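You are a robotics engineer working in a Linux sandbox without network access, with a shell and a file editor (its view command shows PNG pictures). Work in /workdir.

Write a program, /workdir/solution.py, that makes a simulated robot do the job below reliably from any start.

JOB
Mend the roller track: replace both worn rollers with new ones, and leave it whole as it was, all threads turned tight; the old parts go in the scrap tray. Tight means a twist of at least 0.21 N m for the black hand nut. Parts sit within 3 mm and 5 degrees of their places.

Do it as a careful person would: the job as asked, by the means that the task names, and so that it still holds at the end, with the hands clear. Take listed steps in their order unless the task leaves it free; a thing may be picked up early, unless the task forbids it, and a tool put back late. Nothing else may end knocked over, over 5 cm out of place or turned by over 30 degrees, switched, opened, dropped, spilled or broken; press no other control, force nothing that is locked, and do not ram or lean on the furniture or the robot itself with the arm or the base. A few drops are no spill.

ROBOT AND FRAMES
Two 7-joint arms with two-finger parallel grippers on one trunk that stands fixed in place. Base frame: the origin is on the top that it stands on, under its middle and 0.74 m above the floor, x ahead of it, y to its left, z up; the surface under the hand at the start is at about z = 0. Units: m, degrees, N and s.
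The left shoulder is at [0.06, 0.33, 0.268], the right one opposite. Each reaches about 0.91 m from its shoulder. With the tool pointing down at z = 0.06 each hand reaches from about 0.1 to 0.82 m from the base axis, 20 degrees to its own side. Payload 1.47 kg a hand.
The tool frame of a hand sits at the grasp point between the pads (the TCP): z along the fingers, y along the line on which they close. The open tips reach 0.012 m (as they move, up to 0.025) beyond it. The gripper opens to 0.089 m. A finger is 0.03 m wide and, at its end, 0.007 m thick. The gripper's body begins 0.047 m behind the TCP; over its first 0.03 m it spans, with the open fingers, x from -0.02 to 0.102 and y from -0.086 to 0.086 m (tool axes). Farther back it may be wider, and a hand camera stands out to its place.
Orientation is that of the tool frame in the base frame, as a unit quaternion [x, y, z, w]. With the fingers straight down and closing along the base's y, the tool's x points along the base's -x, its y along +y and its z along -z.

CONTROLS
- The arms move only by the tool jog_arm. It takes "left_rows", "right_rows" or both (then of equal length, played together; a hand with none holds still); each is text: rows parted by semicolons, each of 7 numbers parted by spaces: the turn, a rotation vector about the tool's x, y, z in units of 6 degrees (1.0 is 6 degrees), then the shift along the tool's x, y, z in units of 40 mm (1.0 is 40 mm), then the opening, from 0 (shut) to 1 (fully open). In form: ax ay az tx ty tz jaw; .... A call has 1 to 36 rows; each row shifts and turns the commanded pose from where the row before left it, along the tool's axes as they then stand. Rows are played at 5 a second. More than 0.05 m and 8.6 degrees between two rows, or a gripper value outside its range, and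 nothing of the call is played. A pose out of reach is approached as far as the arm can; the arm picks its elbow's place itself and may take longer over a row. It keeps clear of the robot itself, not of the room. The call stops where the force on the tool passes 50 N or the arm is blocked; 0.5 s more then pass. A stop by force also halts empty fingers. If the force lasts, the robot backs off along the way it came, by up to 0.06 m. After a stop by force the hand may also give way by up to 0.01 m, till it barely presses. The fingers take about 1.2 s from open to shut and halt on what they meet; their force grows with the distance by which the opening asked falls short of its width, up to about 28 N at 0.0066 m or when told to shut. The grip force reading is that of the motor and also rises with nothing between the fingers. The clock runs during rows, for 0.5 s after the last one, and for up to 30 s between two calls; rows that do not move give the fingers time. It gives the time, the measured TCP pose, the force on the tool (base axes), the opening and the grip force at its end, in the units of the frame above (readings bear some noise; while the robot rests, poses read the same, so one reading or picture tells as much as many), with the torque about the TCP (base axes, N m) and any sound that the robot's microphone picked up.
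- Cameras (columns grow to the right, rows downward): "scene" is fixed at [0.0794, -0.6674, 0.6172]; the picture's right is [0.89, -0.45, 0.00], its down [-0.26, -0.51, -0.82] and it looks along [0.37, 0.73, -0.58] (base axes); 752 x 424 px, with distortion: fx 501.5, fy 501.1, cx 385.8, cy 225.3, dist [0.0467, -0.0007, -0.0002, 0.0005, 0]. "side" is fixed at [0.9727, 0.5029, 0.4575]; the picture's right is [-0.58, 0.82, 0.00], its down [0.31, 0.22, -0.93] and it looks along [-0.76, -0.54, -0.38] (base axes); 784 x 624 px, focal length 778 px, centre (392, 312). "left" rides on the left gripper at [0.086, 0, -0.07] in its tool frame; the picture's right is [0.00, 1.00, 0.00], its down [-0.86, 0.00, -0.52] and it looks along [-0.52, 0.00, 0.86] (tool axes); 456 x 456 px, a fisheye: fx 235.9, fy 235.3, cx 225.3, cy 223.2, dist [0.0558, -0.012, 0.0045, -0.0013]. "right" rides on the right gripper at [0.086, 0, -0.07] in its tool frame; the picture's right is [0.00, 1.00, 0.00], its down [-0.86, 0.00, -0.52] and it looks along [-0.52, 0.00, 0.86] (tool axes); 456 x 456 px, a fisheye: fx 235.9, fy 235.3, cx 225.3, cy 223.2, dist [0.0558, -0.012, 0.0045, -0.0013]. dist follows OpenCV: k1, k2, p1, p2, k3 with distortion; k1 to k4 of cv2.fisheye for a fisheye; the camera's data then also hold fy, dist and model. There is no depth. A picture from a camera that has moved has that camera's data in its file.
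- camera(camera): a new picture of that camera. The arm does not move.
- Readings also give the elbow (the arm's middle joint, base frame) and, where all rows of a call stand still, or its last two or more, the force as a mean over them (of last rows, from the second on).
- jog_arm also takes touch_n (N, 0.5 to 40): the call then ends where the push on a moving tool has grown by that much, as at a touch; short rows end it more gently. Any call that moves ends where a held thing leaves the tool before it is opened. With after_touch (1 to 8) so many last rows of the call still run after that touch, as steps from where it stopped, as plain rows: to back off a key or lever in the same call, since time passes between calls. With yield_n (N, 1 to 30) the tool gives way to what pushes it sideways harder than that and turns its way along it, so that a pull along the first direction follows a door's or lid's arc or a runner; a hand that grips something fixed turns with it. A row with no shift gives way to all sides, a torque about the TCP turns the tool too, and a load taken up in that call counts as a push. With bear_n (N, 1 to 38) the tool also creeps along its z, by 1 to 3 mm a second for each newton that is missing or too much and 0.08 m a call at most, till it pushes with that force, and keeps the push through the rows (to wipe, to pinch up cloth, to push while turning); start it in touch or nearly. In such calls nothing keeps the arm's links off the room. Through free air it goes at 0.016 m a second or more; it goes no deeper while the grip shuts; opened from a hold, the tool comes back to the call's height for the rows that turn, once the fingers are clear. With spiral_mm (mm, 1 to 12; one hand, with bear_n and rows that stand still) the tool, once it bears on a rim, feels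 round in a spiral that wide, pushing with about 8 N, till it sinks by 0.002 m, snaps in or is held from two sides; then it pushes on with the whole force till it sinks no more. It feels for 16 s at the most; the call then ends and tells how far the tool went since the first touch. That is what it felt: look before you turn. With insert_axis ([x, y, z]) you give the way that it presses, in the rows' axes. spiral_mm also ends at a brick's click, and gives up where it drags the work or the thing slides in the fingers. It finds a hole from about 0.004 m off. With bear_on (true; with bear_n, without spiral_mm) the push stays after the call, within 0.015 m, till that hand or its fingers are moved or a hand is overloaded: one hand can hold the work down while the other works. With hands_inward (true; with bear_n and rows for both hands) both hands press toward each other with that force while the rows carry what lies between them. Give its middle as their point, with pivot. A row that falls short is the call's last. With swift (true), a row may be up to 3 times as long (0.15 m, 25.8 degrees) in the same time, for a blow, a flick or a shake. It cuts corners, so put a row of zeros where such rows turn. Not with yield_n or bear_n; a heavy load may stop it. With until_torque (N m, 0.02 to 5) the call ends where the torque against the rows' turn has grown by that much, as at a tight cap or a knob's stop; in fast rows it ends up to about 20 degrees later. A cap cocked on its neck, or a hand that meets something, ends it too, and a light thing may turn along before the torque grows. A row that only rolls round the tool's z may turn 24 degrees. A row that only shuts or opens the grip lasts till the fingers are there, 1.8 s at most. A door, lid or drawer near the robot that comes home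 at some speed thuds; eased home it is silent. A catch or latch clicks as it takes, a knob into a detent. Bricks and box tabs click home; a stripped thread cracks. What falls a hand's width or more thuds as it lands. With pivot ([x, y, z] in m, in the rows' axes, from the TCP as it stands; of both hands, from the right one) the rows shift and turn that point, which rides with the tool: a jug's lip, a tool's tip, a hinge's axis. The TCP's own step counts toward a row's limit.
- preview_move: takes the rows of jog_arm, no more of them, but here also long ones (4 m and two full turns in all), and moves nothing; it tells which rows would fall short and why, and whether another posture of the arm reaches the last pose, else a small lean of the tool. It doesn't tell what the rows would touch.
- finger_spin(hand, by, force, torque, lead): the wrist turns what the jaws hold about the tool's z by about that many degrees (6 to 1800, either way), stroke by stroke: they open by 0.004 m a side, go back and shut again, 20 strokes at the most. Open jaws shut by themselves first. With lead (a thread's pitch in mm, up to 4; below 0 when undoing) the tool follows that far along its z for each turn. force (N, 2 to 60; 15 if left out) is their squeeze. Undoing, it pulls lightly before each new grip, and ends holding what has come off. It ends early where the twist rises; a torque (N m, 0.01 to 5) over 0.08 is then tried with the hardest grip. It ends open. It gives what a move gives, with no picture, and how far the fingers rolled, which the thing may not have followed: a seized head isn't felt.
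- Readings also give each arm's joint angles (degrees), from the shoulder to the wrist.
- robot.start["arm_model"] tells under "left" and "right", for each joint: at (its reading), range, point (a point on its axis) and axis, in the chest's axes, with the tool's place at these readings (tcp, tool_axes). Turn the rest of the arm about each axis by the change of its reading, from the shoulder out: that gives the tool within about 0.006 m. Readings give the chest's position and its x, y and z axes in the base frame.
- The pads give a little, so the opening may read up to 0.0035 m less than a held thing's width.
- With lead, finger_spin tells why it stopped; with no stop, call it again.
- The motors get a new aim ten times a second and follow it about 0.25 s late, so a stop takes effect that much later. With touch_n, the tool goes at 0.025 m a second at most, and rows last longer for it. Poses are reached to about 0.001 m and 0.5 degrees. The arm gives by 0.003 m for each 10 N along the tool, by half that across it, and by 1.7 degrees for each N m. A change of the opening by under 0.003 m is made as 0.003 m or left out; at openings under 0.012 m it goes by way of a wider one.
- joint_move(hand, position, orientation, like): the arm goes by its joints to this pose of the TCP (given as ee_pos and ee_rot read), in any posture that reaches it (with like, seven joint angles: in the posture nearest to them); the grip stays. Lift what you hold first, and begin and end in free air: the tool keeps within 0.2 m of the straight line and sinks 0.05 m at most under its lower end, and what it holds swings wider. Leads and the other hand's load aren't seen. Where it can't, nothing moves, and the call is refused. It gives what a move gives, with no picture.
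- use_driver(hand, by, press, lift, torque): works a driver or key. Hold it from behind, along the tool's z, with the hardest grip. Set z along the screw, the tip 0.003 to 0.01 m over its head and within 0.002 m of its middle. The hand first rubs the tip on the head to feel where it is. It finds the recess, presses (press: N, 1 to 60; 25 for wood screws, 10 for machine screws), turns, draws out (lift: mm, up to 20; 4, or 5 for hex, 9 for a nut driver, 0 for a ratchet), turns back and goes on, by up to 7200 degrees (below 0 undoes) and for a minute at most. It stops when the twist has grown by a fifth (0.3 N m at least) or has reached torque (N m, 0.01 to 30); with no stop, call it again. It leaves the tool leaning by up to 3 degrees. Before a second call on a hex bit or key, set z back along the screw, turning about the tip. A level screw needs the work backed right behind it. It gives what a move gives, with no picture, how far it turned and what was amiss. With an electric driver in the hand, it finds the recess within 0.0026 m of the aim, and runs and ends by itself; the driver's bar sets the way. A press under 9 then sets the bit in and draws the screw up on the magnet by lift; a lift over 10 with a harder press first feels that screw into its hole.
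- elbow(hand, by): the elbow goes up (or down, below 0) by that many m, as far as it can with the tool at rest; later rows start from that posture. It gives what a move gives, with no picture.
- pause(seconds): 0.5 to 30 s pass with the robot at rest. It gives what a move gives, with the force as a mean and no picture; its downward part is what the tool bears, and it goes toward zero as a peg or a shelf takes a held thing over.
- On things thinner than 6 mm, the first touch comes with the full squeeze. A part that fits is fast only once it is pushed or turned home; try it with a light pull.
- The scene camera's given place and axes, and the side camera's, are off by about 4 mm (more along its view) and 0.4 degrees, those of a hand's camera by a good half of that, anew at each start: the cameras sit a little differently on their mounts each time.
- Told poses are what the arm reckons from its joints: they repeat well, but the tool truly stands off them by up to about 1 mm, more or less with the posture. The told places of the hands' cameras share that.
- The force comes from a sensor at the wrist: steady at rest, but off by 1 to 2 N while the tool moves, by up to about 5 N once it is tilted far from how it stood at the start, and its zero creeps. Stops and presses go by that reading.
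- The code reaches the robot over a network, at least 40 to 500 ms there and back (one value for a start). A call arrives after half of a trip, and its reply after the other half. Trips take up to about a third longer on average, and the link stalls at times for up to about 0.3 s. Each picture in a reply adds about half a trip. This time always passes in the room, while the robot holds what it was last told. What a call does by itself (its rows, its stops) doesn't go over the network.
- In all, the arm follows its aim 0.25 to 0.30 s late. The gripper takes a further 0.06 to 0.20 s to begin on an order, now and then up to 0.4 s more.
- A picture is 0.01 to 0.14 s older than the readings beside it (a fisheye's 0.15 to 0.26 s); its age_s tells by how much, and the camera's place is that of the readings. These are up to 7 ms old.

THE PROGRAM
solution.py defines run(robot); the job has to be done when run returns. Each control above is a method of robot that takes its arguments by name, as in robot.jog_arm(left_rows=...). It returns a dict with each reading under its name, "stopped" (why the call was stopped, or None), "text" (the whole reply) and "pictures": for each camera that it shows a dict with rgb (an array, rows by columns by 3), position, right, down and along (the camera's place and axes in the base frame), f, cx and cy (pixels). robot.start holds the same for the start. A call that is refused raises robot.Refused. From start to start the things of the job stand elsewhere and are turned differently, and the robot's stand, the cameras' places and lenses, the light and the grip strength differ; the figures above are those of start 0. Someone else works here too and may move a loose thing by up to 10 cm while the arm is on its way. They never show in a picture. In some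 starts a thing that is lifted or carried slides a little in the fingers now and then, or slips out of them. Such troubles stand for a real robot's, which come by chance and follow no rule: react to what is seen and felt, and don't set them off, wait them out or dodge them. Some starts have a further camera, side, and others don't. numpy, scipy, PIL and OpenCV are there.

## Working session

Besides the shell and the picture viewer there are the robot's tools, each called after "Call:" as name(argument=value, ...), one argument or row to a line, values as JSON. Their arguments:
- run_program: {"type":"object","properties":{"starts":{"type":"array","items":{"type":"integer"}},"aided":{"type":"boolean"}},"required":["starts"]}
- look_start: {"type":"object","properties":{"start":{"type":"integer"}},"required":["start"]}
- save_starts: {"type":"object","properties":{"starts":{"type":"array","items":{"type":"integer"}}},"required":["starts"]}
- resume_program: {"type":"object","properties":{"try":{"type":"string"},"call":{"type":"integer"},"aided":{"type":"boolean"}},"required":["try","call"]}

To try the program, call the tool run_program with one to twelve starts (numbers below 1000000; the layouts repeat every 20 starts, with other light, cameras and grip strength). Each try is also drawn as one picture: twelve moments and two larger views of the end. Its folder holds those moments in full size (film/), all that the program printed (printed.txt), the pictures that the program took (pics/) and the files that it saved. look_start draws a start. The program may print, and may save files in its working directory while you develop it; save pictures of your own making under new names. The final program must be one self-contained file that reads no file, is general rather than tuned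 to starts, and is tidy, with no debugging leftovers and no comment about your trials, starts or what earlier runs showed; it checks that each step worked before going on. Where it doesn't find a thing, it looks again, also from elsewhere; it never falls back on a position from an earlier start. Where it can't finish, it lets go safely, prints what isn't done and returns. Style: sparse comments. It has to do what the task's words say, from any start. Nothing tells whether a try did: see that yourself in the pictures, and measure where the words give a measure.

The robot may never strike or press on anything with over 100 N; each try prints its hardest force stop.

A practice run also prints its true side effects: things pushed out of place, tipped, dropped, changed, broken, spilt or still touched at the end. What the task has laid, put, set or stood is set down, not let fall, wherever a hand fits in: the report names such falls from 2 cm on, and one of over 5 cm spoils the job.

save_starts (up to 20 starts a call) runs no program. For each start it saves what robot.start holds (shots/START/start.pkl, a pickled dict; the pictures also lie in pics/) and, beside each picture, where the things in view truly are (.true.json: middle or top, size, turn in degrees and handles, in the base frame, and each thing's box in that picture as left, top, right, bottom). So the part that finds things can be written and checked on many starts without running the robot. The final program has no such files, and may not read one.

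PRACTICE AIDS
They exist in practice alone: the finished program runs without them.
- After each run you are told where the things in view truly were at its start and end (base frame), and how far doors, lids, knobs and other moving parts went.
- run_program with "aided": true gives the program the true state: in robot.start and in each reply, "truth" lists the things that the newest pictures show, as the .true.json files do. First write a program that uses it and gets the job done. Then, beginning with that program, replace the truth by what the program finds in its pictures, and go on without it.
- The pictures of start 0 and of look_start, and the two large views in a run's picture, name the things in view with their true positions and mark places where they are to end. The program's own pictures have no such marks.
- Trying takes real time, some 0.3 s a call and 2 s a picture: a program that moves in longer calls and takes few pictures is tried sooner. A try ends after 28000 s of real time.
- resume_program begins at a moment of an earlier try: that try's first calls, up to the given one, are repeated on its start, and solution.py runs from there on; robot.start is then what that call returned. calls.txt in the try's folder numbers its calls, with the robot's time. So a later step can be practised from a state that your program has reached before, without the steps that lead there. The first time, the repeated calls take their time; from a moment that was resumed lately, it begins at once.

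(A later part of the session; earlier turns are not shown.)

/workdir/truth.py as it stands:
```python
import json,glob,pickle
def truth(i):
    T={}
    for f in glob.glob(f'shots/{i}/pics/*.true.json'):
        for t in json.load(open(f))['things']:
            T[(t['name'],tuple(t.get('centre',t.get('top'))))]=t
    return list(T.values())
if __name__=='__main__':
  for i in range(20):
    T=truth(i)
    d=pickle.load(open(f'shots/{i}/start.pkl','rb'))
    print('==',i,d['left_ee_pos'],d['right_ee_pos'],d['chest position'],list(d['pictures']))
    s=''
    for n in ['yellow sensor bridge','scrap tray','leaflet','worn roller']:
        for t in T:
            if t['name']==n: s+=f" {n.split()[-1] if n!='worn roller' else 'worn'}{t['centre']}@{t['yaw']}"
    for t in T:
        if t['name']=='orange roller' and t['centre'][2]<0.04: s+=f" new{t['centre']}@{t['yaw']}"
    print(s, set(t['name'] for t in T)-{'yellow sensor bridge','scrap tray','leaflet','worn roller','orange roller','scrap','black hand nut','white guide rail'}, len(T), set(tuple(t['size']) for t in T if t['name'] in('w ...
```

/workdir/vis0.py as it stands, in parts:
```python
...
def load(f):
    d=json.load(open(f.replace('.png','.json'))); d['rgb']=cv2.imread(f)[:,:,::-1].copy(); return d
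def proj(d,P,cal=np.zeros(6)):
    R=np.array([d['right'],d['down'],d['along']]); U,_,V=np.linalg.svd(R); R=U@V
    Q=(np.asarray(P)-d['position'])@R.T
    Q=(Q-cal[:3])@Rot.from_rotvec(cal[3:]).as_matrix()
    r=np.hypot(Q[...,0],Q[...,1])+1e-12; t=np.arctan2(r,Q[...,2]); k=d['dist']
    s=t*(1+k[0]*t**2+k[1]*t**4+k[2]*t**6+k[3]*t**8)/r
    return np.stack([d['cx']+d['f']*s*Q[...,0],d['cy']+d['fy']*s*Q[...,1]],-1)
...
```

View /workdir/my/a.png

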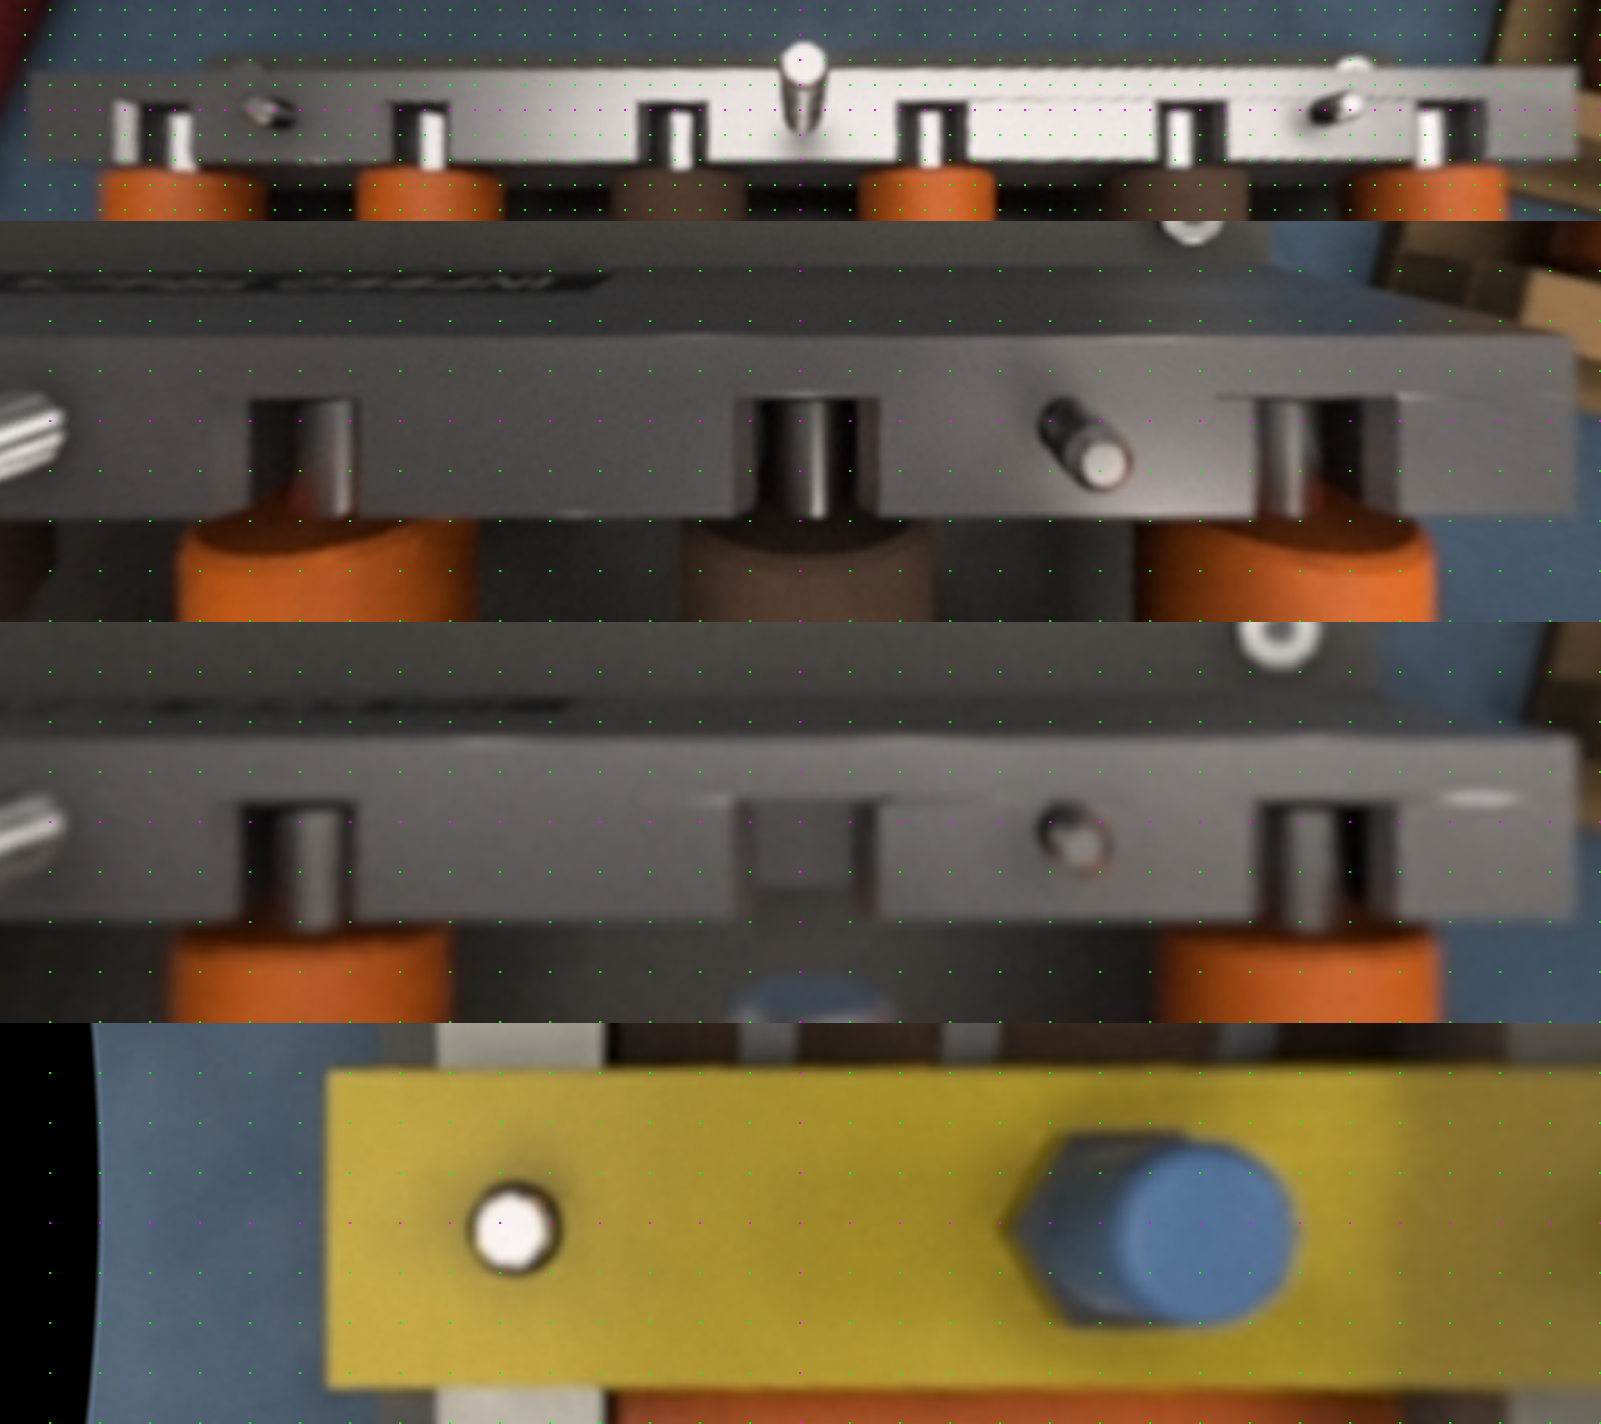

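```bash
cd /workdir; cat > col0.py <<'E'
from vis0 import *
from truth import truth
import colorsys,pickle
rows={}
for i in range(20):
    T=truth(i); g=lambda n:[t for t in T if t['name']==n]
    c=np.array(g('yellow sensor bridge')[0]['centre']); c[2]=0
    for cam in('left','right'):
        d=load(f'shots/{i}/pics/000_{cam}.png')
        hsv=cv2.cvtColor(cv2.GaussianBlur(d['rgb'],(0,0),1),cv2.COLOR_RGB2HSV)
        m=(hsv[...,0]>95)&(hsv[...,0]<118)&(hsv[...,1]>60)&(hsv[...,2]>50)
        tab=np.median(d['rgb'][m],0)
        P={'rail':c+[-0.059,0.07*(1 if cam=='left' else -1),0.073],'bridge':c+[-0.027,0,0.085],'orange':c+[0,0.13*(1 if cam=='left' else -1),0.058],'worn':c+[0.012,0.078,0.058],'nut':c+[-0.068,0,0.103],'tray':np.array(g('scrap')[0]['top'])}
        nw=[t for t in g('orange roller') if t['centre'][2]<0.04]; P['wood']=np.mean([t['centre'] for t in nw],0)*[1,1,0.2]
        rows.setdefault('table',[]).append((tab,tab))
        for k,p in P.items():
            u,v=proj(d,p)
            if 5<u<450 and 5<v<255 and np.hypot(u-228,v-228)<240 and not(k=='wood' and cam=='right') and not (k=='tray' and cam=='left'):
                px=d['rgb'][int(round(v))-1:int(round(v))+2,int(round(u))-1:int(round(u))+2].reshape(-1,3).mean(0)
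                rows.setdefault(k,[]).append((px,tab))
for k,v in rows.items():
    for nm,f in(('raw',lambda p,t:p),('norm',lambda p,t:p/t*[90,115,148])):
        a=np.array([colorsys.rgb_to_hsv(*f(p,t)) for p,t in v])*[360,1,1]
        a[:,0]=(a[:,0]+60)%360-60
        print(k,nm,len(v),'H',np.percentile(a[:,0],[0,10,50,90,100]).round(0),'S',np.percentile(a[:,1],[0,10,50,90,100]).round(2),'V',np.percentile(a[:,2],[0,10,50,90,100]).round(0))
for i in range(20):
    d=pickle.load(open(f'shots/{i}/start.pkl','rb')); print(i,d['left_joint angles'],d['right_joint angles'],[(p['rgb'].shape[0],p['f']) for k,p in d['pictures'].items() if k in('left','right')],d['arm_model']['left']['point'][0])
E
python3 col0.py
```

```text
table raw 40 H [207. 208. 211. 214. 214.] S [0.27 0.29 0.32 0.38 0.43] V [ 96. 109. 125. 151. 166.]
table norm 40 H [214. 214. 214. 214. 214.] S [0.39 0.39 0.39 0.39 0.39] V [148. 148. 148. 148. 148.]
rail raw 39 H [ -3.  30.  40.  69. 222.] S [0.01 0.02 0.09 0.13 0.16] V [188. 202. 228. 249. 255.]
rail norm 39 H [-56.   4. 203. 234. 297.] S [0.   0.01 0.02 0.05 0.07] V [207. 213. 233. 275. 311.]
bridge raw 39 H [45. 46. 49. 51. 52.] S [0.49 0.64 0.74 0.8  0.81] V [152. 168. 195. 212. 237.]
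bridge norm 39 H [48. 49. 51. 52. 53.] S [0.52 0.6  0.7  0.76 0.78] V [164. 170. 194. 242. 276.]
orange raw 39 H [20. 21. 22. 23. 24.] S [0.66 0.71 0.76 0.81 0.84] V [179. 198. 219. 243. 254.]
orange norm 39 H [20. 21. 22. 23. 24.] S [0.67 0.69 0.74 0.78 0.82] V [180. 196. 230. 273. 297.]
worn raw 39 H [19. 21. 22. 24. 25.] S [0.33 0.35 0.42 0.46 0.49] V [ 77.  81.  96. 108. 121.]
worn norm 39 H [18. 19. 20. 21. 22.] S [0.27 0.32 0.36 0.38 0.39] V [ 75.  84.  99. 125. 132.]
nut raw 36 H [-33.  14.  36. 220. 264.] S [0.01 0.02 0.06 0.11 0.14] V [34. 39. 52. 67. 76.]
nut norm 36 H [ 46. 220. 229. 250. 267.] S [0.02 0.03 0.06 0.08 0.1 ] V [41. 45. 52. 77. 81.]
wood raw 20 H [28. 29. 31. 32. 33.] S [0.41 0.42 0.48 0.52 0.59] V [ 79.  96. 117. 135. 138.]
wood norm 20 H [29. 30. 31. 32. 33.] S [0.38 0.39 0.41 0.44 0.54] V [ 88. 100. 112. 122. 126.]
tray raw 19 H [-2. -1.  1.  3.  3.] S [0.58 0.59 0.64 0.69 0.71] V [113. 125. 151. 173. 180.]
tray norm 19 H [-2. -2. -1.  0.  0.] S [0.57 0.59 0.62 0.65 0.66] V [137. 148. 171. 193. 212.]
0 [84.4, -46.4, -42.8, 115.4, -30.0, 100.5, -134.0] [35.7, -6.6, -6.3, 114.7, -0.6, 71.8, -150.6] [(456, 235.9), (456, 235.9)] [0.06, 0.33, 0.0]
1 [50.9, -19.4, -13.6, 109.7, -4.5, 89.2, -141.8] [82.4, -24.5, -49.8, 121.1, -19.1, 76.1, -139.9] [(456, 235.9), (456, 235.9)] [0.06, 0.33, 0.0]
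2 [-30.5, -20.9, 13.1, 120.2, 4.7, 80.2, 160.9] [18.7, 17.5, 21.4, 86.2, -6.5, 77.5, -139.3] [(456, 235.9), (456, 235.9)] [0.06, 0.33, 0.0]
3 [62.9, -30.5, -25.5, 126.4, -12.7, 81.8, -137.6] [55.9, -20.0, -18.0, 120.6, -6.2, 78.6, -139.8] [(456, 235.9), (456, 235.9)] [0.06, 0.33, 0.0]
4 [69.7, -27.0, -46.3, 120.3, -19.6, 79.8, -149.7] [58.9, -27.7, -21.7, 122.0, -9.8, 83.9, -139.5] [(456, 235.9), (456, 235.9)] [0.06, 0.33, 0.0]
5 [-50.9, -46.8, 25.6, 128.4, 18.5, 95.2, 149.1] [28.0, 8.7, 11.6, 80.6, -1.8, 90.9, -140.5] [(456, 235.9), (456, 235.9)] [0.06, 0.33, 0.0]
6 [78.1, -32.5, -45.9, 122.9, -23.0, 81.7, -139.4] [44.8, -14.9, -7.0, 107.2, -1.8, 87.6, -141.9] [(456, 235.9), (456, 235.9)] [0.06, 0.33, 0.0]
7 [54.2, -48.6, -29.4, 125.1, -21.9, 98.8, -149.8] [41.8, -18.1, 4.9, 111.6, 1.6, 86.4, -133.7] [(456, 235.9), (456, 235.9)] [0.06, 0.33, 0.0]
8 [62.7, -36.7, -25.7, 127.8, -15.1, 86.2, -137.4] [57.1, -22.9, -19.3, 118.4, -7.4, 83.4, -139.9] [(456, 235.9), (456, 235.9)] [0.06, 0.33, 0.0]
9 [58.6, -43.4, -22.4, 125.4, -15.2, 95.7, -139.7] [44.0, -15.1, 4.2, 107.0, 1.1, 88.0, -131.9] [(456, 235.9), (456, 235.9)] [0.06, 0.33, 0.0]
10 [66.7, -20.6, -37.8, 121.6, -13.0, 75.3, -145.9] [56.3, -18.5, -17.6, 112.7, -5.2, 84.9, -139.7] [(456, 235.9), (456, 235.9)] [0.06, 0.33, 0.0]
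11 [61.5, -26.7, -23.3, 120.7, -10.3, 84.2, -138.5] [61.0, -29.2, -24.0, 126.4, -11.6, 80.8, -138.4] [(456, 235.9), (456, 235.9)] [0.06, 0.33, 0.0]
12 [64.2, -45.3, -24.6, 123.1, -17.6, 98.9, -136.5] [37.3, -7.0, 4.3, 108.2, 0.5, 78.7, -138.5] [(456, 235.9), (456, 235.9)] [0.06, 0.33, 0.0]
13 [60.8, -28.4, -22.5, 116.6, -10.5, 90.0, -139.2] [60.4, -29.9, -23.7, 126.6, -11.7, 81.4, -138.6] [(456, 235.9), (456, 235.9)] [0.06, 0.33, 0.0]
14 [-49.2, -21.8, 36.2, 125.2, 13.2, 73.0, 161.1] [36.5, -9.1, 3.8, 110.2, 0.6, 78.9, -139.9] [(456, 235.9), (456, 235.9)] [0.06, 0.33, 0.0]
15 [-74.1, -18.6, 47.7, 108.9, 13.8, 84.1, 150.6] [26.3, 3.8, 10.4, 94.4, -0.7, 81.8, -143.2] [(456, 235.9), (456, 235.9)] [0.06, 0.33, 0.0]
16 [65.7, -43.5, -36.8, 125.8, -24.3, 91.3, -143.4] [14.2, 18.3, 25.2, 80.4, -7.7, 83.0, -140.8] [(456, 235.9), (456, 235.9)] [0.06, 0.33, 0.0]
17 [80.2, -45.7, -47.5, 129.8, -32.0, 85.7, -134.4] [56.4, -18.2, -17.3, 109.8, -5.4, 87.7, -140.0] [(456, 235.9), (456, 235.9)] [0.06, 0.33, 0.0]
18 [37.1, -24.5, -17.1, 130.5, -7.3, 73.2, -156.5] [64.4, -27.0, -24.7, 114.2, -10.9, 90.7, -138.0] [(456, 235.9), (456, 235.9)] [0.06, 0.33, 0.0]
19 [82.4, -45.5, -44.9, 122.1, -30.5, 93.2, -134.4] [48.9, -15.6, -10.5, 119.6, -2.9, 75.7, -140.6] [(456, 235.9), (456, 235.9)] [0.06, 0.33, 0.0]
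```

```bash
mkdir -p /workdir/src; cd /workdir/src; cat > a_geom.py <<'E'
"""Mend the roller track.

The nuts, the bridge and the rails are taken off and laid on free spots of the table, the worn
rollers go to the scrap tray, the new ones into their slots, and the track is built up again.
Poses are 4 x 4 matrices in the base frame; lengths are in m and angles in degrees.
"""
import math

import cv2
import numpy as np
from numpy.linalg import inv, norm
from scipy import ndimage
from scipy.optimize import least_squares
from scipy.spatial.transform import Rotation

# The track's frame: x along the rollers, y along the rails, origin on the table under its middle.
STUD_X = 0.059
PIN_Y = 0.104
SLOTS_Y = (np.arange(6) - 2.5) * 0.052
STUD_TOP = 0.099
TRACK_SIZE = (0.18, 0.32)
CRADLE_SIZE = (0.14, 0.11)
CRADLE_Z = 0.025
TRAY_SIZE = (0.19, 0.15)
TRAY_FLOOR = 0.004
TRAY_RIM = 0.035
THREAD_PITCH_MM = 1.25
TIGHT_NM = 0.3

FULL_OPENING = 0.089
CARRY_Z = 0.155
HIGH_Z = 0.34
TABLE_RGB = np.array([90.0, 115.0, 148.0])
FINGERS_DOWN = np.diag([1.0, -1.0, -1.0, 1.0])


class Trouble(Exception):
    """A step cannot be finished."""


class Slipped(Trouble):
    """The part has left the fingers, or hangs askew in them."""


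def shift(x=0.0, y=0.0, z=0.0):
    pose = np.eye(4)
    pose[:3, 3] = x, y, z
    return pose


def turn(x=0.0, y=0.0, z=0.0):
    pose = np.eye(4)
    pose[:3, :3] = Rotation.from_rotvec([x, y, z], degrees=True).as_matrix()
    return pose


def flat(x, y, z, yaw):
    return shift(x, y, z) @ turn(z=yaw)


def nudge(six):
    return shift(*six[:3]) @ turn(*six[3:6])


def as_six(pose):
    return np.r_[pose[:3, 3], Rotation.from_matrix(pose[:3, :3]).as_rotvec(degrees=True)]


def apply(pose, points):
    return np.asarray(points) @ pose[:3, :3].T + pose[:3, 3]


def wrap(angle, period=360.0):
    return (angle + period / 2) % period - period / 2


def yaw_of(pose):
    return math.degrees(math.atan2(pose[1, 0], pose[0, 0]))


def at_height(pose, z):
    return shift(z=z - pose[2, 3]) @ pose


def apart(a, b):
    return norm(a[:2, 3] - b[:2, 3])


E
cat > b_vision.py <<'E'
# ---------------------------------------------------------------- pictures

def tip_reach(opening):
    return np.interp(opening, [0.0, 0.02, 0.032, 0.045, 0.06, 0.089], [0.0244, 0.0254, 0.025, 0.0235, 0.0212, 0.0127])


def colour_masks(rgb):
    hue, sat, val = cv2.split(cv2.cvtColor(np.ascontiguousarray(rgb, np.float32), cv2.COLOR_RGB2HSV))
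    hue = wrap(hue)
    return {
        "table": (hue > -165) & (hue < -128) & (sat > 0.22) & (val > 45),
        "white": (sat < 0.2) & (val > 140),
        "yellow": (hue > 41) & (hue < 66) & (sat > 0.42) & (val > 70),
        "orange": (hue > 10) & (hue < 29) & (sat > 0.58) & (val > 85),
        "brown": (hue > -5) & (hue < 27) & (sat > 0.14) & (sat < 0.52) & (val > 30) & (val < 170),
        "red": (hue > -20) & (hue < 9) & (sat > 0.45) & (val > 45),
        "black": (sat < 0.24) & (val < 95),
    }


class View:
    """A white-balanced picture of a hand camera, with the pose and opening of that hand."""

    def __init__(self, picture, tool, opening, mount, gains):
        self.lens = picture["f"], picture["fy"], picture["cx"], picture["cy"], np.array(picture["dist"])
        self.told = shift(*picture["position"])
        axes = np.array([picture["right"], picture["down"], picture["along"]]).T
        self.told[:3, :3] = Rotation.from_matrix(axes).as_matrix()
        self.camera = self.told @ mount
        self.tool, self.opening = tool, opening
        rgb = cv2.GaussianBlur(np.asarray(picture["rgb"], np.float32), (0, 0), 0.7)
        table = colour_masks(rgb * gains)["table"]
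        self.gains = TABLE_RGB / np.median(rgb[table], axis=0) if table.mean() > 0.04 else gains
        self.rgb = (rgb * self.gains).astype(np.float32)

    def pixels(self, local):
        fx, fy, cx, cy, k = self.lens
        radius = np.hypot(local[..., 0], local[..., 1]) + 1e-12
        t = np.arctan2(radius, local[..., 2])
        scale = t * (1 + k[0] * t**2 + k[1] * t**4 + k[2] * t**6 + k[3] * t**8) / radius
        return np.stack([cx + fx * scale * local[..., 0], cy + fy * scale * local[..., 1]], -1)

    def project(self, points):
        return self.pixels(apply(inv(self.camera), points))

    def sees(self, points):
        """Which points lie in the picture and are not hidden by the gripper."""
        local = apply(inv(self.camera), points)
        uv = self.pixels(local)
        size = np.array(self.rgb.shape[1::-1])
        seen = (local[..., 2] > 0) & (uv > 3).all(-1) & (uv < size - 4).all(-1)
        seen &= norm(uv - size / 2, axis=-1) < 0.57 * size[0]
        to_tool = inv(self.tool)
        eye = apply(to_tool, self.camera[:3, 3])
        ray = apply(to_tool, points) - eye
        run = np.minimum(ray[..., 0], -1e-9)
        seen &= eye[2] + ray[..., 2] * (0.037 - eye[0]) / run > -0.0435
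        tip = tip_reach(self.opening)
        for x in (0.017, 0.006, -0.006, -0.017):
            t = (x - eye[0]) / run
            out = np.abs(eye[1] + t * ray[..., 1]) - self.opening / 2
            back = tip - (eye[2] + t * ray[..., 2])
            thick = np.interp(back, [0.0, 0.015, 0.035, 0.06], [0.009, 0.014, 0.024, 0.07])
            seen &= ~((t < 1) & (back > -0.002) & (out > -0.0015) & (out < thick))
        return seen

    def sample(self, uv, image=None):
        uv = uv.astype(np.float32)
        return cv2.remap(self.rgb if image is None else image, uv[..., 0], uv[..., 1], cv2.INTER_LINEAR)

    def colours_at(self, points):
        """Colour masks at a grid of points, and where they are valid."""
        seen = self.sees(points)
        masks = colour_masks(self.sample(self.project(points)))
        return {name: mask & seen for name, mask in masks.items()}, seen


def grid(centre, half, cell, z):
    steps = np.arange(-round(half / cell), round(half / cell) + 1) * cell
    x, y = np.meshgrid(centre[0] + steps, centre[1] + steps, indexing="ij")
    return np.stack([x, y, np.full_like(x, z)], -1)


def find_bars(view, colour, size, z, centre, half, offsets=(0.0,), least=0.55):
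    """Coloured bars of that size at height z, best first, as (score, x, y, yaw)."""
    cell = 0.002 if half < 0.32 else 0.003
    points = grid(centre, half, cell, z)
    masks, seen = view.colours_at(points)
    mask, seen = masks[colour].astype(np.float32), seen.astype(np.float32)
    rim = 0.012
    local = grid((0, 0), math.hypot(size[0] / 2, size[1] / 2 + max(offsets)) + rim, cell, 0.0)
    best, best_yaw = np.zeros_like(mask), np.zeros_like(mask)
    step = 180 if size[0] == size[1] else min(6.0, 0.6 / size[0])
    for yaw in np.arange(0, 180, step):
        along, across, _ = np.moveaxis(apply(turn(z=-yaw), local), -1, 0)
        if size[0] == size[1]:
            outside = np.hypot(along, across) - size[0] / 2
        else:
            across = np.min([np.abs(across - offset) for offset in offsets], axis=0)
            outside = np.maximum(np.abs(along) - size[0] / 2, across - size[1] / 2)
        shares = []
        for zone in (outside <= 0, (outside > 0.002) & (outside < rim)):
            kernel = (zone / zone.sum()).astype(np.float32)
            hit, valid = (cv2.filter2D(a, -1, kernel, borderType=cv2.BORDER_CONSTANT) for a in (mask, seen))
            shares.append(hit / np.maximum(valid, 0.75))
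        score = shares[0] - shares[1]
        best_yaw[score > best] = yaw
        best = np.maximum(best, score)
    found = []
    while best.max() > least:
        i = np.unravel_index(best.argmax(), best.shape)
        found.append((best[i], *points[i][:2], best_yaw[i]))
        local = np.abs(apply(inv(flat(*points[i], best_yaw[i])), points))
        best[(local[..., 0] < size[0] * 0.7) & (local[..., 1] < size[1] * 0.9)] = 0
    return found


# An outline is a set of points on a part's edges, each with the direction that leads off the part.

def segment(a, b, count, outward):
    t = (np.arange(count)[:, None] + 0.5) / count
    return np.hstack([np.array(a) * (1 - t) + np.array(b) * t, np.tile(outward, (count, 1))])


def ring(centre, radius, count, sign=1.0, axes=(0, 1)):
    angle = (np.arange(count) + 0.5) * 2 * np.pi / count
    radial = np.zeros((count, 3))
    radial[:, axes[0]], radial[:, axes[1]] = np.cos(angle), np.sin(angle)
    return np.hstack([centre + radial * radius, radial * sign])


def plate(length, width, z, holes=()):
    x, y = length / 2, width / 2
    pieces = [segment((-x + 0.003, s * y, z), (x - 0.003, s * y, z), 30, (0, s, 0)) for s in (-1, 1)]
    pieces += [segment((s * x, -y * 0.8, z), (s * x, y * 0.8, z), 8, (s, 0, 0)) for s in (-1, 1)]
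    pieces += [ring((place, 0, z), bore / 2, 14, -1.0) for place, bore in holes]
    return np.vstack(pieces)


def drum(eye, axis, ends, radius):
    """The silhouette of a cylinder about one of the frame's axes."""
    across = [i for i in range(3) if i != axis]
    unit = np.eye(3)[axis]
    pieces = []
    for end, sign in zip(ends, (-1, 1)):
        circle = ring(unit * end, radius, 36, axes=across)
        to_eye = eye - circle[:, :3]
        side, face = (to_eye * circle[:, 3:]).sum(1) > 0, sign * to_eye[:, axis] > 0
        circle[:, 3:] += sign * unit * np.where(side, 1.0, 0.0)[:, None]
        pieces.append(circle[side != face])
    distance = norm(eye[across])
    if distance > radius * 1.2:
        for sign in (-1, 1):
            angle = math.atan2(eye[across[1]], eye[across[0]]) + sign * math.acos(radius / distance)
            radial = np.zeros(3)
            radial[across] = math.cos(angle), math.sin(angle)
            count = int((ends[1] - ends[0]) / 0.004)
            pieces.append(segment(unit * ends[0] + radial * radius, unit * ends[1] + radial * radius, count, radial))
    return np.vstack(pieces)


class Kind:
    """What a sort of part looks like and how it is held. Its frame has x along it and z up."""

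    def __init__(self, name, colour, tint, size, top, bottom, seat_z, grip_z, outline):
        self.name, self.colour, self.tint = name, colour, np.array(tint, np.float32)
        self.size, self.top, self.bottom = size, top, bottom
        self.seat_z, self.grip_z, self.outline = seat_z, grip_z, outline


RAIL = Kind("rail", "white", (0.1, 0.3, 0.6), (0.3, 0.018), 0.009, 0.009, 0.064, 0.0195,
            lambda eye: plate(0.3, 0.018, 0.009, [(-PIN_Y, 0.0068), (0.0, 0.0092), (PIN_Y, 0.0068)]))
BRIDGE = Kind("bridge", "yellow", (-0.5, 1.5, -1.0), (0.156, 0.032), 0.006, 0.006, 0.079, 0.0215,
              lambda eye: plate(0.156, 0.032, 0.006, [(-STUD_X, 0.0094), (STUD_X, 0.0094)]))
NUT = Kind("nut", "black", (-0.3, -0.4, -0.3), (0.032, 0.032), 0.009, 0.009, 0.094, 0.0195,
           lambda eye: drum(eye, 2, (-0.003, 0.009), 0.0163))
ROLLER = Kind("new roller", "orange", (1.0, -1.0, 0.0), (0.094, 0.028), 0.0, 0.014, 0.046, 0.011,
              lambda eye: drum(eye, 0, (-0.047, 0.047), 0.014))
WORN = Kind("worn roller", "brown", (1.0, 0.0, -1.0), (0.094, 0.028), 0.0, 0.014, 0.046, 0.011, ROLLER.outline)
TRAY = Kind("tray", "red", (1.0, -1.0, 0.0), TRAY_SIZE, 0.0, TRAY_RIM, TRAY_RIM, 0.0,
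            lambda eye: plate(*TRAY_SIZE, 0.0))


def match_edges(view, kind, to_camera, reach):
    """For each visible outline point, the nearby pixel where the part's tint falls off most."""
    outline = kind.outline(inv(to_camera)[:3, 3])
    outline = outline[view.sees(apply(view.camera @ to_camera, outline[:, :3]))]
    if not len(outline):
        return np.zeros((0, 3)), np.zeros((0, 2)), np.zeros((0, 2)), 0
    points = outline[:, :3]
    uv = view.pixels(apply(to_camera, points))
    normal = view.pixels(apply(to_camera, points + 2e-4 * outline[:, 3:])) - uv
    normal /= norm(normal, axis=1, keepdims=True) + 1e-12
    steps = np.arange(-reach - 1, reach + 1.01, 0.5)
    profile = view.sample(uv[:, None] + steps[None, :, None] * normal[:, None], view.rgb @ kind.tint)
    fall, steps = profile[:, :-4] - profile[:, 4:], steps[2:-2]
    top = (fall * np.exp(-0.5 * (steps / reach) ** 2)).argmax(1)
    rows = np.arange(len(points))
    for _ in range(2):
        top = np.clip(top, 1, len(steps) - 2)
        top += np.stack([fall[rows, top + d] for d in (-1, 0, 1)]).argmax(0) - 1
    inner = np.clip(top, 1, len(steps) - 2)
    before, peak, after = (fall[rows, inner + d] for d in (-1, 0, 1))
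    offset = steps[inner] + 0.25 * (after - before) / np.maximum(2 * peak - before - after, 1e-3)
    good = (top == inner) & (peak > 7)
    return points[good], (uv + offset[:, None] * normal)[good], normal[good], len(points)


def fit_edges(sights, spread, reaches):
    """Fit parameters, about 0 with that spread, to (view, kind, parameters -> pose in camera) sights.

    Returns them with the share of the visible outline that found an edge.
    """
    spread = np.r_[spread, 0.3]
    free = spread > 0
    values = np.zeros(len(spread))

    def misses(scaled):
        values[free] = scaled * spread[free]
        return np.concatenate([((view.pixels(apply(pose(values), points)) - uv) * normal).sum(1) + values[-1]
                               for (view, _, pose), (points, uv, normal, _) in zip(sights, matches)])

    def residuals(scaled):
        miss = misses(scaled)
        return np.r_[np.sign(miss) * soft * np.sqrt(np.log1p((miss / soft) ** 2)), scaled * 0.7]

    scaled = np.zeros(free.sum())
    for reach in reaches:
        matches = [match_edges(view, kind, pose(values), reach) for view, kind, pose in sights]
        soft = max(0.5, reach / 3)
        scaled = least_squares(residuals, scaled, method="lm", max_nfev=12 * (len(scaled) + 1)).x
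        miss = misses(scaled)
    return values[:-1], (np.abs(miss) < 1.0).sum() / max(30, sum(match[3] for match in matches))


def refine(views, kind, guess, spread, reaches=(8, 5, 3, 2)):
    """The part's pose, and how well its outline fits there."""
    sights = [(view, kind, lambda v, start=inv(view.camera) @ guess: start @ nudge(v)) for view in views]
    values, support = fit_edges(sights, spread, reaches)
    return guess @ nudge(values), support


def rail_seat(track, side):
    return track @ flat(side * STUD_X, 0, RAIL.seat_z, -90)


def bridge_seat(track):
    return track @ shift(z=BRIDGE.seat_z)


def calibrate(views, track):
    """The camera's true mounting and the track's pose, from several views of the rails."""
    def sight(view, side):
        return view, RAIL, lambda v: inv(view.told @ nudge(v)) @ rail_seat(track @ flat(*v[6:10]), side)

    sights = [sight(view, side) for view in views for side in (-1, 1)]
    spread = [0.003] * 3 + [0.4] * 3 + [0.01, 0.01, 0.0002, 2.0]
    values, support = fit_edges(sights, spread, (8, 4, 2, 2))
    return nudge(values), track @ flat(*values[6:10]), support


E
cd ..; cat > tv.py <<'E'
import sys,json,time,pickle
exec(open('src/a_geom.py').read()+open('src/b_vision.py').read())
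np.set_printoptions(suppress=True,linewidth=200,precision=2)
def load(f,opening=0.089,mount=np.eye(4)):
    d=json.load(open(f.replace('.png','.json'))); d['rgb']=cv2.imread(f)[:,:,::-1].copy()
    told=shift(*d['position']); told[:3,:3]=Rotation.from_matrix(np.array([d['right'],d['down'],d['along']]).T).as_matrix()
    m=shift(0.086,0,-0.07); m[:3,:3]=Rotation.from_matrix(np.array([[0,1,0],[-0.856,0,-0.517],[-0.517,0,0.856]]).T).as_matrix()
    return View(d,told@inv(m),opening,mount,np.ones(3))
def mm(T): s=as_six(T); return np.r_[s[:3]*1000,s[3:]]
def draw(v,items,scale=2,hide=True):
    im=cv2.resize(np.clip(v.rgb,0,255).astype(np.uint8),None,fx=scale,fy=scale,interpolation=cv2.INTER_CUBIC)
    for kind,T in items:
        o=apply(T,kind.outline(apply(inv(T),v.camera[:3,3]))[:,:3])
        for p,s in zip(v.project(o),v.sees(o)):
            cv2.circle(im,tuple(int(round(((a+0.5)*scale-0.5)*16)) for a in p),16,(0,255,0) if s else (255,0,255),-1,cv2.LINE_AA,4)
    return im
def save(ims,cols,f='my/a.png'):
    while len(ims)%cols: ims=ims+[ims[0]*0]
    cv2.imwrite(f,np.vstack([np.hstack(ims[i:i+cols]) for i in range(0,len(ims),cols)])[:,:,::-1])
E
cat > t1.py <<'E'
from tv import *
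from truth import truth
for i in range(20):
    T=truth(i); g=lambda n:[t for t in T if t['name']==n]
    c=np.array(g('yellow sensor bridge')[0]['centre'])
    v=load(f'shots/{i}/pics/000_left.png'); t0=time.time()
    f=find_bars(v,'white',RAIL.size,0.073,(0.38,0.1),0.45,(-STUD_X,STUD_X),0.4)
    r=find_bars(v,'orange',ROLLER.size,0.025,(0.38,0.4),0.3)
    t=find_bars(load(f'shots/{i}/pics/000_right.png'),'red',TRAY_SIZE,0.02,(0.35,-0.2),0.33)
    print(i,np.round(np.array(f)-[0,c[0],c[1],90],3).tolist(),[np.round(a,2).tolist() for a in r if a[2]>c[1]+0.17],[np.round(a,2).tolist() for a in t],g('scrap')[0]['top'],round(time.time()-t0,1))
V=[load(f'runs/002_start4/pics/{n}_left.png') for n in('005','007','009','014','018')]
t0=time.time(); mount,track,s=calibrate(V,flat(0.432,0.047,0,0.7)); print(mm(mount),mm(track),s,time.time()-t0)
np.save('my/m4.npy',mount)
R='runs/005_start4/pics/'; ims=[]
HAND=[0.01,0.0007,0.01,0.3,8,0.7]; FLAT=[0.01,0.01,0,0,0,5]
for f,w,k,G,sp in [(R+'076_left.png',.05,BRIDGE,bridge_seat(track),FLAT),(R+'079_left.png',.032,BRIDGE,bridge_seat(track),HAND),(R+'081_left.png',.032,BRIDGE,shift(z=0.03)@bridge_seat(track),HAND),
   (R+'089_left.png',.036,RAIL,rail_seat(track,-1),FLAT),(R+'094_left.png',.018,RAIL,rail_seat(track,-1),HAND),(R+'096_left.png',.018,RAIL,shift(z=0.045)@rail_seat(track,-1),HAND),
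   (R+'087_left.png',.05,NUT,shift(.181,.17,.009),FLAT),('runs/003_start4/pics/041_left.png',.032,NUT,shift(.371,.05,.106),[.01,.01,.003,0,0,0]),(R+'121_left.png',.044,ROLLER,track@shift(0,.026,.046),FLAT)]:
    v=load(f,w,mount); t0=time.time(); P,s=refine([v],k,G,sp); print(f[-12:],k.name,mm(P),'in tool',mm(inv(v.tool@FINGERS_DOWN)@P),round(s,2),round(time.time()-t0,2)); ims.append(draw(v,[(k,P)],1.4))
save(ims,3)
E
python3 t1.py
```

```text
0 [[0.812, -0.001, 0.008, 0.0], [0.508, -0.118, 0.008, 0.0], [0.483, 0.116, 0.005, 0.0]] [[0.98, 0.44, 0.36, 150.0], [0.97, 0.41, 0.3, 150.0]] [[0.84, 0.27, -0.21, 94.74]] [0.247, -0.226, 0.004] 3.1
1 [[0.838, -0.005, 0.004, 0.0], [0.51, 0.112, 0.001, 0.0], [0.412, -0.122, 0.004, 0.0]] [[0.96, 0.49, 0.2, 168.0], [0.92, 0.51, 0.26, 168.0]] [[0.86, 0.38, -0.33, 151.58]] [0.38, -0.324, 0.004] 3.3
2 [[0.808, -0.002, 0.002, 0.0], [0.443, -0.119, 0.002, 0.0]] [[0.96, 0.36, 0.44, 12.0], [0.87, 0.34, 0.5, 12.0]] [[0.95, 0.4, -0.1, 34.74]] [0.402, -0.097, 0.004] 3.4
3 [[0.822, 0.0, 0.002, 0.0], [0.418, 0.117, -0.001, 0.0], [0.413, 0.186, 0.044, 2.0], [0.406, -0.12, 0.005, 0.0]] [[0.96, 0.42, 0.29, 174.0], [0.92, 0.42, 0.34, 174.0]] [[0.97, 0.34, -0.22, 157.89]] [0.334, -0.221, 0.004] 3.3
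4 [[0.79, 0.001, -0.001, 0.0], [0.47, -0.119, -0.001, 0.0]] [[0.94, 0.32, 0.27, 168.0], [0.94, 0.33, 0.32, 168.0]] [[0.95, 0.35, -0.24, 154.74]] [0.345, -0.236, 0.004] 3.2
5 [[0.769, -0.003, -0.002, 0.0], [0.418, 0.117, -0.002, 0.0], [0.409, -0.12, 0.001, 0.0]] [[0.97, 0.38, 0.48, 162.0], [0.96, 0.37, 0.43, 162.0]] [[0.97, 0.32, -0.16, 9.47]] [0.326, -0.155, 0.004] 3.3
6 [[0.821, -0.001, 0.002, 0.0], [0.542, -0.118, 0.005, 0.0]] [[0.97, 0.24, 0.36, 12.0], [0.95, 0.25, 0.3, 12.0]] [[0.94, 0.27, -0.24, 173.68]] [0.267, -0.23, 0.004] 3.3
7 [[0.787, 0.003, -0.002, 0.0], [0.459, 0.12, -0.002, 0.0], [0.413, -0.117, -0.002, 0.0]] [[0.95, 0.43, 0.41, 174.0], [0.93, 0.44, 0.47, 174.0]] [[0.91, 0.46, -0.13, 9.47]] [0.46, -0.131, 0.004] 3.4
8 [[0.826, -0.002, 0.002, 0.0], [0.474, 0.118, -0.001, 0.0], [0.422, -0.119, 0.002, 0.0]] [[0.95, 0.52, 0.35, 156.0], [0.89, 0.49, 0.3, 156.0]] [[0.89, 0.42, -0.26, 18.95]] [0.424, -0.263, 0.004] 3.4
9 [[0.835, -0.004, 0.0, 0.0], [0.424, 0.113, -0.003, 0.0], [0.419, -0.121, 0.0, 0.0]] [[0.96, 0.22, 0.43, 174.0], [0.95, 0.22, 0.37, 174.0]] [[0.92, 0.27, -0.21, 37.89]] [0.266, -0.203, 0.004] 3.4
10 [[0.815, -0.003, -0.001, 0.0], [0.538, -0.12, -0.004, 0.0]] [[0.95, 0.37, 0.36, 24.0], [0.94, 0.39, 0.3, 24.0]] [[0.98, 0.42, -0.23, 164.21]] [0.421, -0.225, 0.004] 3.9
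11 [[0.828, -0.005, -0.002, 0.0], [0.554, -0.122, -0.002, 0.0], [0.402, 0.112, -0.002, 0.0], [0.4, 0.394, 0.292, -82.0]] [[0.97, 0.34, 0.32, 150.0], [0.96, 0.31, 0.27, 150.0]] [[0.79, 0.28, -0.34, 173.68]] [0.274, -0.339, 0.004] 3.5
12 [[0.81, 0.001, 0.0, 0.0], [0.407, 0.118, 0.0, 0.0]] [[0.97, 0.22, 0.43, 18.0], [0.97, 0.24, 0.37, 18.0]] [[0.86, 0.21, -0.18, 157.89]] [0.21, -0.178, 0.004] 3.7
13 [[0.829, 0.001, -0.002, 0.0], [0.555, -0.116, 0.001, 0.0], [0.472, 0.118, -0.002, 0.0], [0.426, 0.403, 0.343, -76.0]] [[0.96, 0.23, 0.33, 162.0], [0.96, 0.22, 0.27, 162.0]] [[0.86, 0.32, -0.33, 18.95]] [0.318, -0.326, 0.004] 3.3
14 [[0.694, 0.003, 0.015, 0.0]] [[0.99, 0.29, 0.36, 168.0], [0.96, 0.3, 0.42, 168.0]] [[0.86, 0.29, -0.2, 3.16]] [0.294, -0.191, 0.004] 4.1
15 [[0.794, -0.002, 0.002, 0.0], [0.505, -0.119, 0.002, 0.0], [0.432, 0.115, -0.001, 0.0]] [[0.96, 0.45, 0.55, 6.0], [0.95, 0.45, 0.49, 6.0]] [[0.99, 0.44, -0.09, 176.84]] [0.439, -0.084, 0.004] 3.4
16 [[0.809, 0.001, -0.006, 0.0], [0.538, -0.119, -0.006, 0.0]] [[0.94, 0.37, 0.4, 6.0], [0.94, 0.38, 0.34, 6.0]] [[0.68, 0.31, -0.16, 116.84]] [0.28, -0.167, 0.004] 3.1
17 [[0.826, 0.0, 0.0, 0.0], [0.479, -0.117, 0.0, 0.0], [0.419, 0.12, 0.0, 0.0], [0.402, 0.21, 0.033, 0.0]] [[0.96, 0.38, 0.42, 168.0], [0.96, 0.36, 0.36, 168.0]] [[0.98, 0.42, -0.2, 176.84]] [0.415, -0.202, 0.004] 3.2
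18 [[0.807, 0.001, 0.005, 0.0], [0.434, 0.118, 0.005, 0.0], [0.424, -0.116, 0.002, 0.0]] [[0.96, 0.45, 0.26, 174.0], [0.94, 0.46, 0.32, 174.0]] [[0.96, 0.39, -0.29, 142.11]] [0.396, -0.282, 0.004] 3.2
19 [[0.793, 0.0, 0.002, 0.0], [0.44, -0.12, 0.002, 0.0], [0.405, 0.117, 0.002, 0.0]] [[0.96, 0.38, 0.29, 18.0], [0.96, 0.36, 0.35, 18.0]] [[0.82, 0.34, -0.27, 31.58]] [0.337, -0.264, 0.004] 3.2
[-0.42 -1.01  1.43  0.03  0.01 -0.01] [430.44  50.28   0.     0.     0.    -0.22] 0.7969034608378871 0.27481818199157715
076_left.png bridge [430.38  50.29  79.     0.     0.    -0.21] in tool [  1.47  -0.68 -56.43   0.18  -0.37 179.79] 0.93 0.02
079_left.png bridge [430.55  49.98  79.12  -0.01  -0.09  -0.13] in tool [  0.44  -0.27 -24.29   0.34  -0.41 179.88] 0.84 0.04
081_left.png bridge [430.97  49.8  109.13  -0.    -0.16  -0.13] in tool [  0.26  -0.27 -24.43   0.51  -0.35 179.88] 0.9 0.03
089_left.png rail [371.38  50.44  64.    -0.    -0.   -90.34] in tool [ -0.34   0.05 -77.02   0.08   0.12  -0.05] 0.88 0.03
094_left.png rail [371.42  51.31  67.21   0.56   0.55 -90.38] in tool [ -0.7   -0.19 -17.8   -0.07   0.77  -0.12] 0.74 0.07
096_left.png rail [371.13  50.6  108.91  -0.62  -0.64 -90.36] in tool [ -0.21  -0.24 -21.19  -0.04  -0.74  -0.1 ] 1.0 0.03
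087_left.png nut [181.39 170.19   9.     0.     0.    -2.33] in tool [ -10.68 -129.51 -161.14   -0.53    0.15  177.73] 1.0 0.02
041_left.png nut [369.38  48.55 103.32   0.     0.     0.  ] in tool [ -1.87  -0.35 -25.01  -1.63  -0.53 -44.97] 0.97 0.02
121_left.png new roller [431.08  75.85  46.     0.     0.    -0.29] in tool [ -1.19  51.89 -54.46  -0.45   0.21 179.75] 0.7 0.03
```

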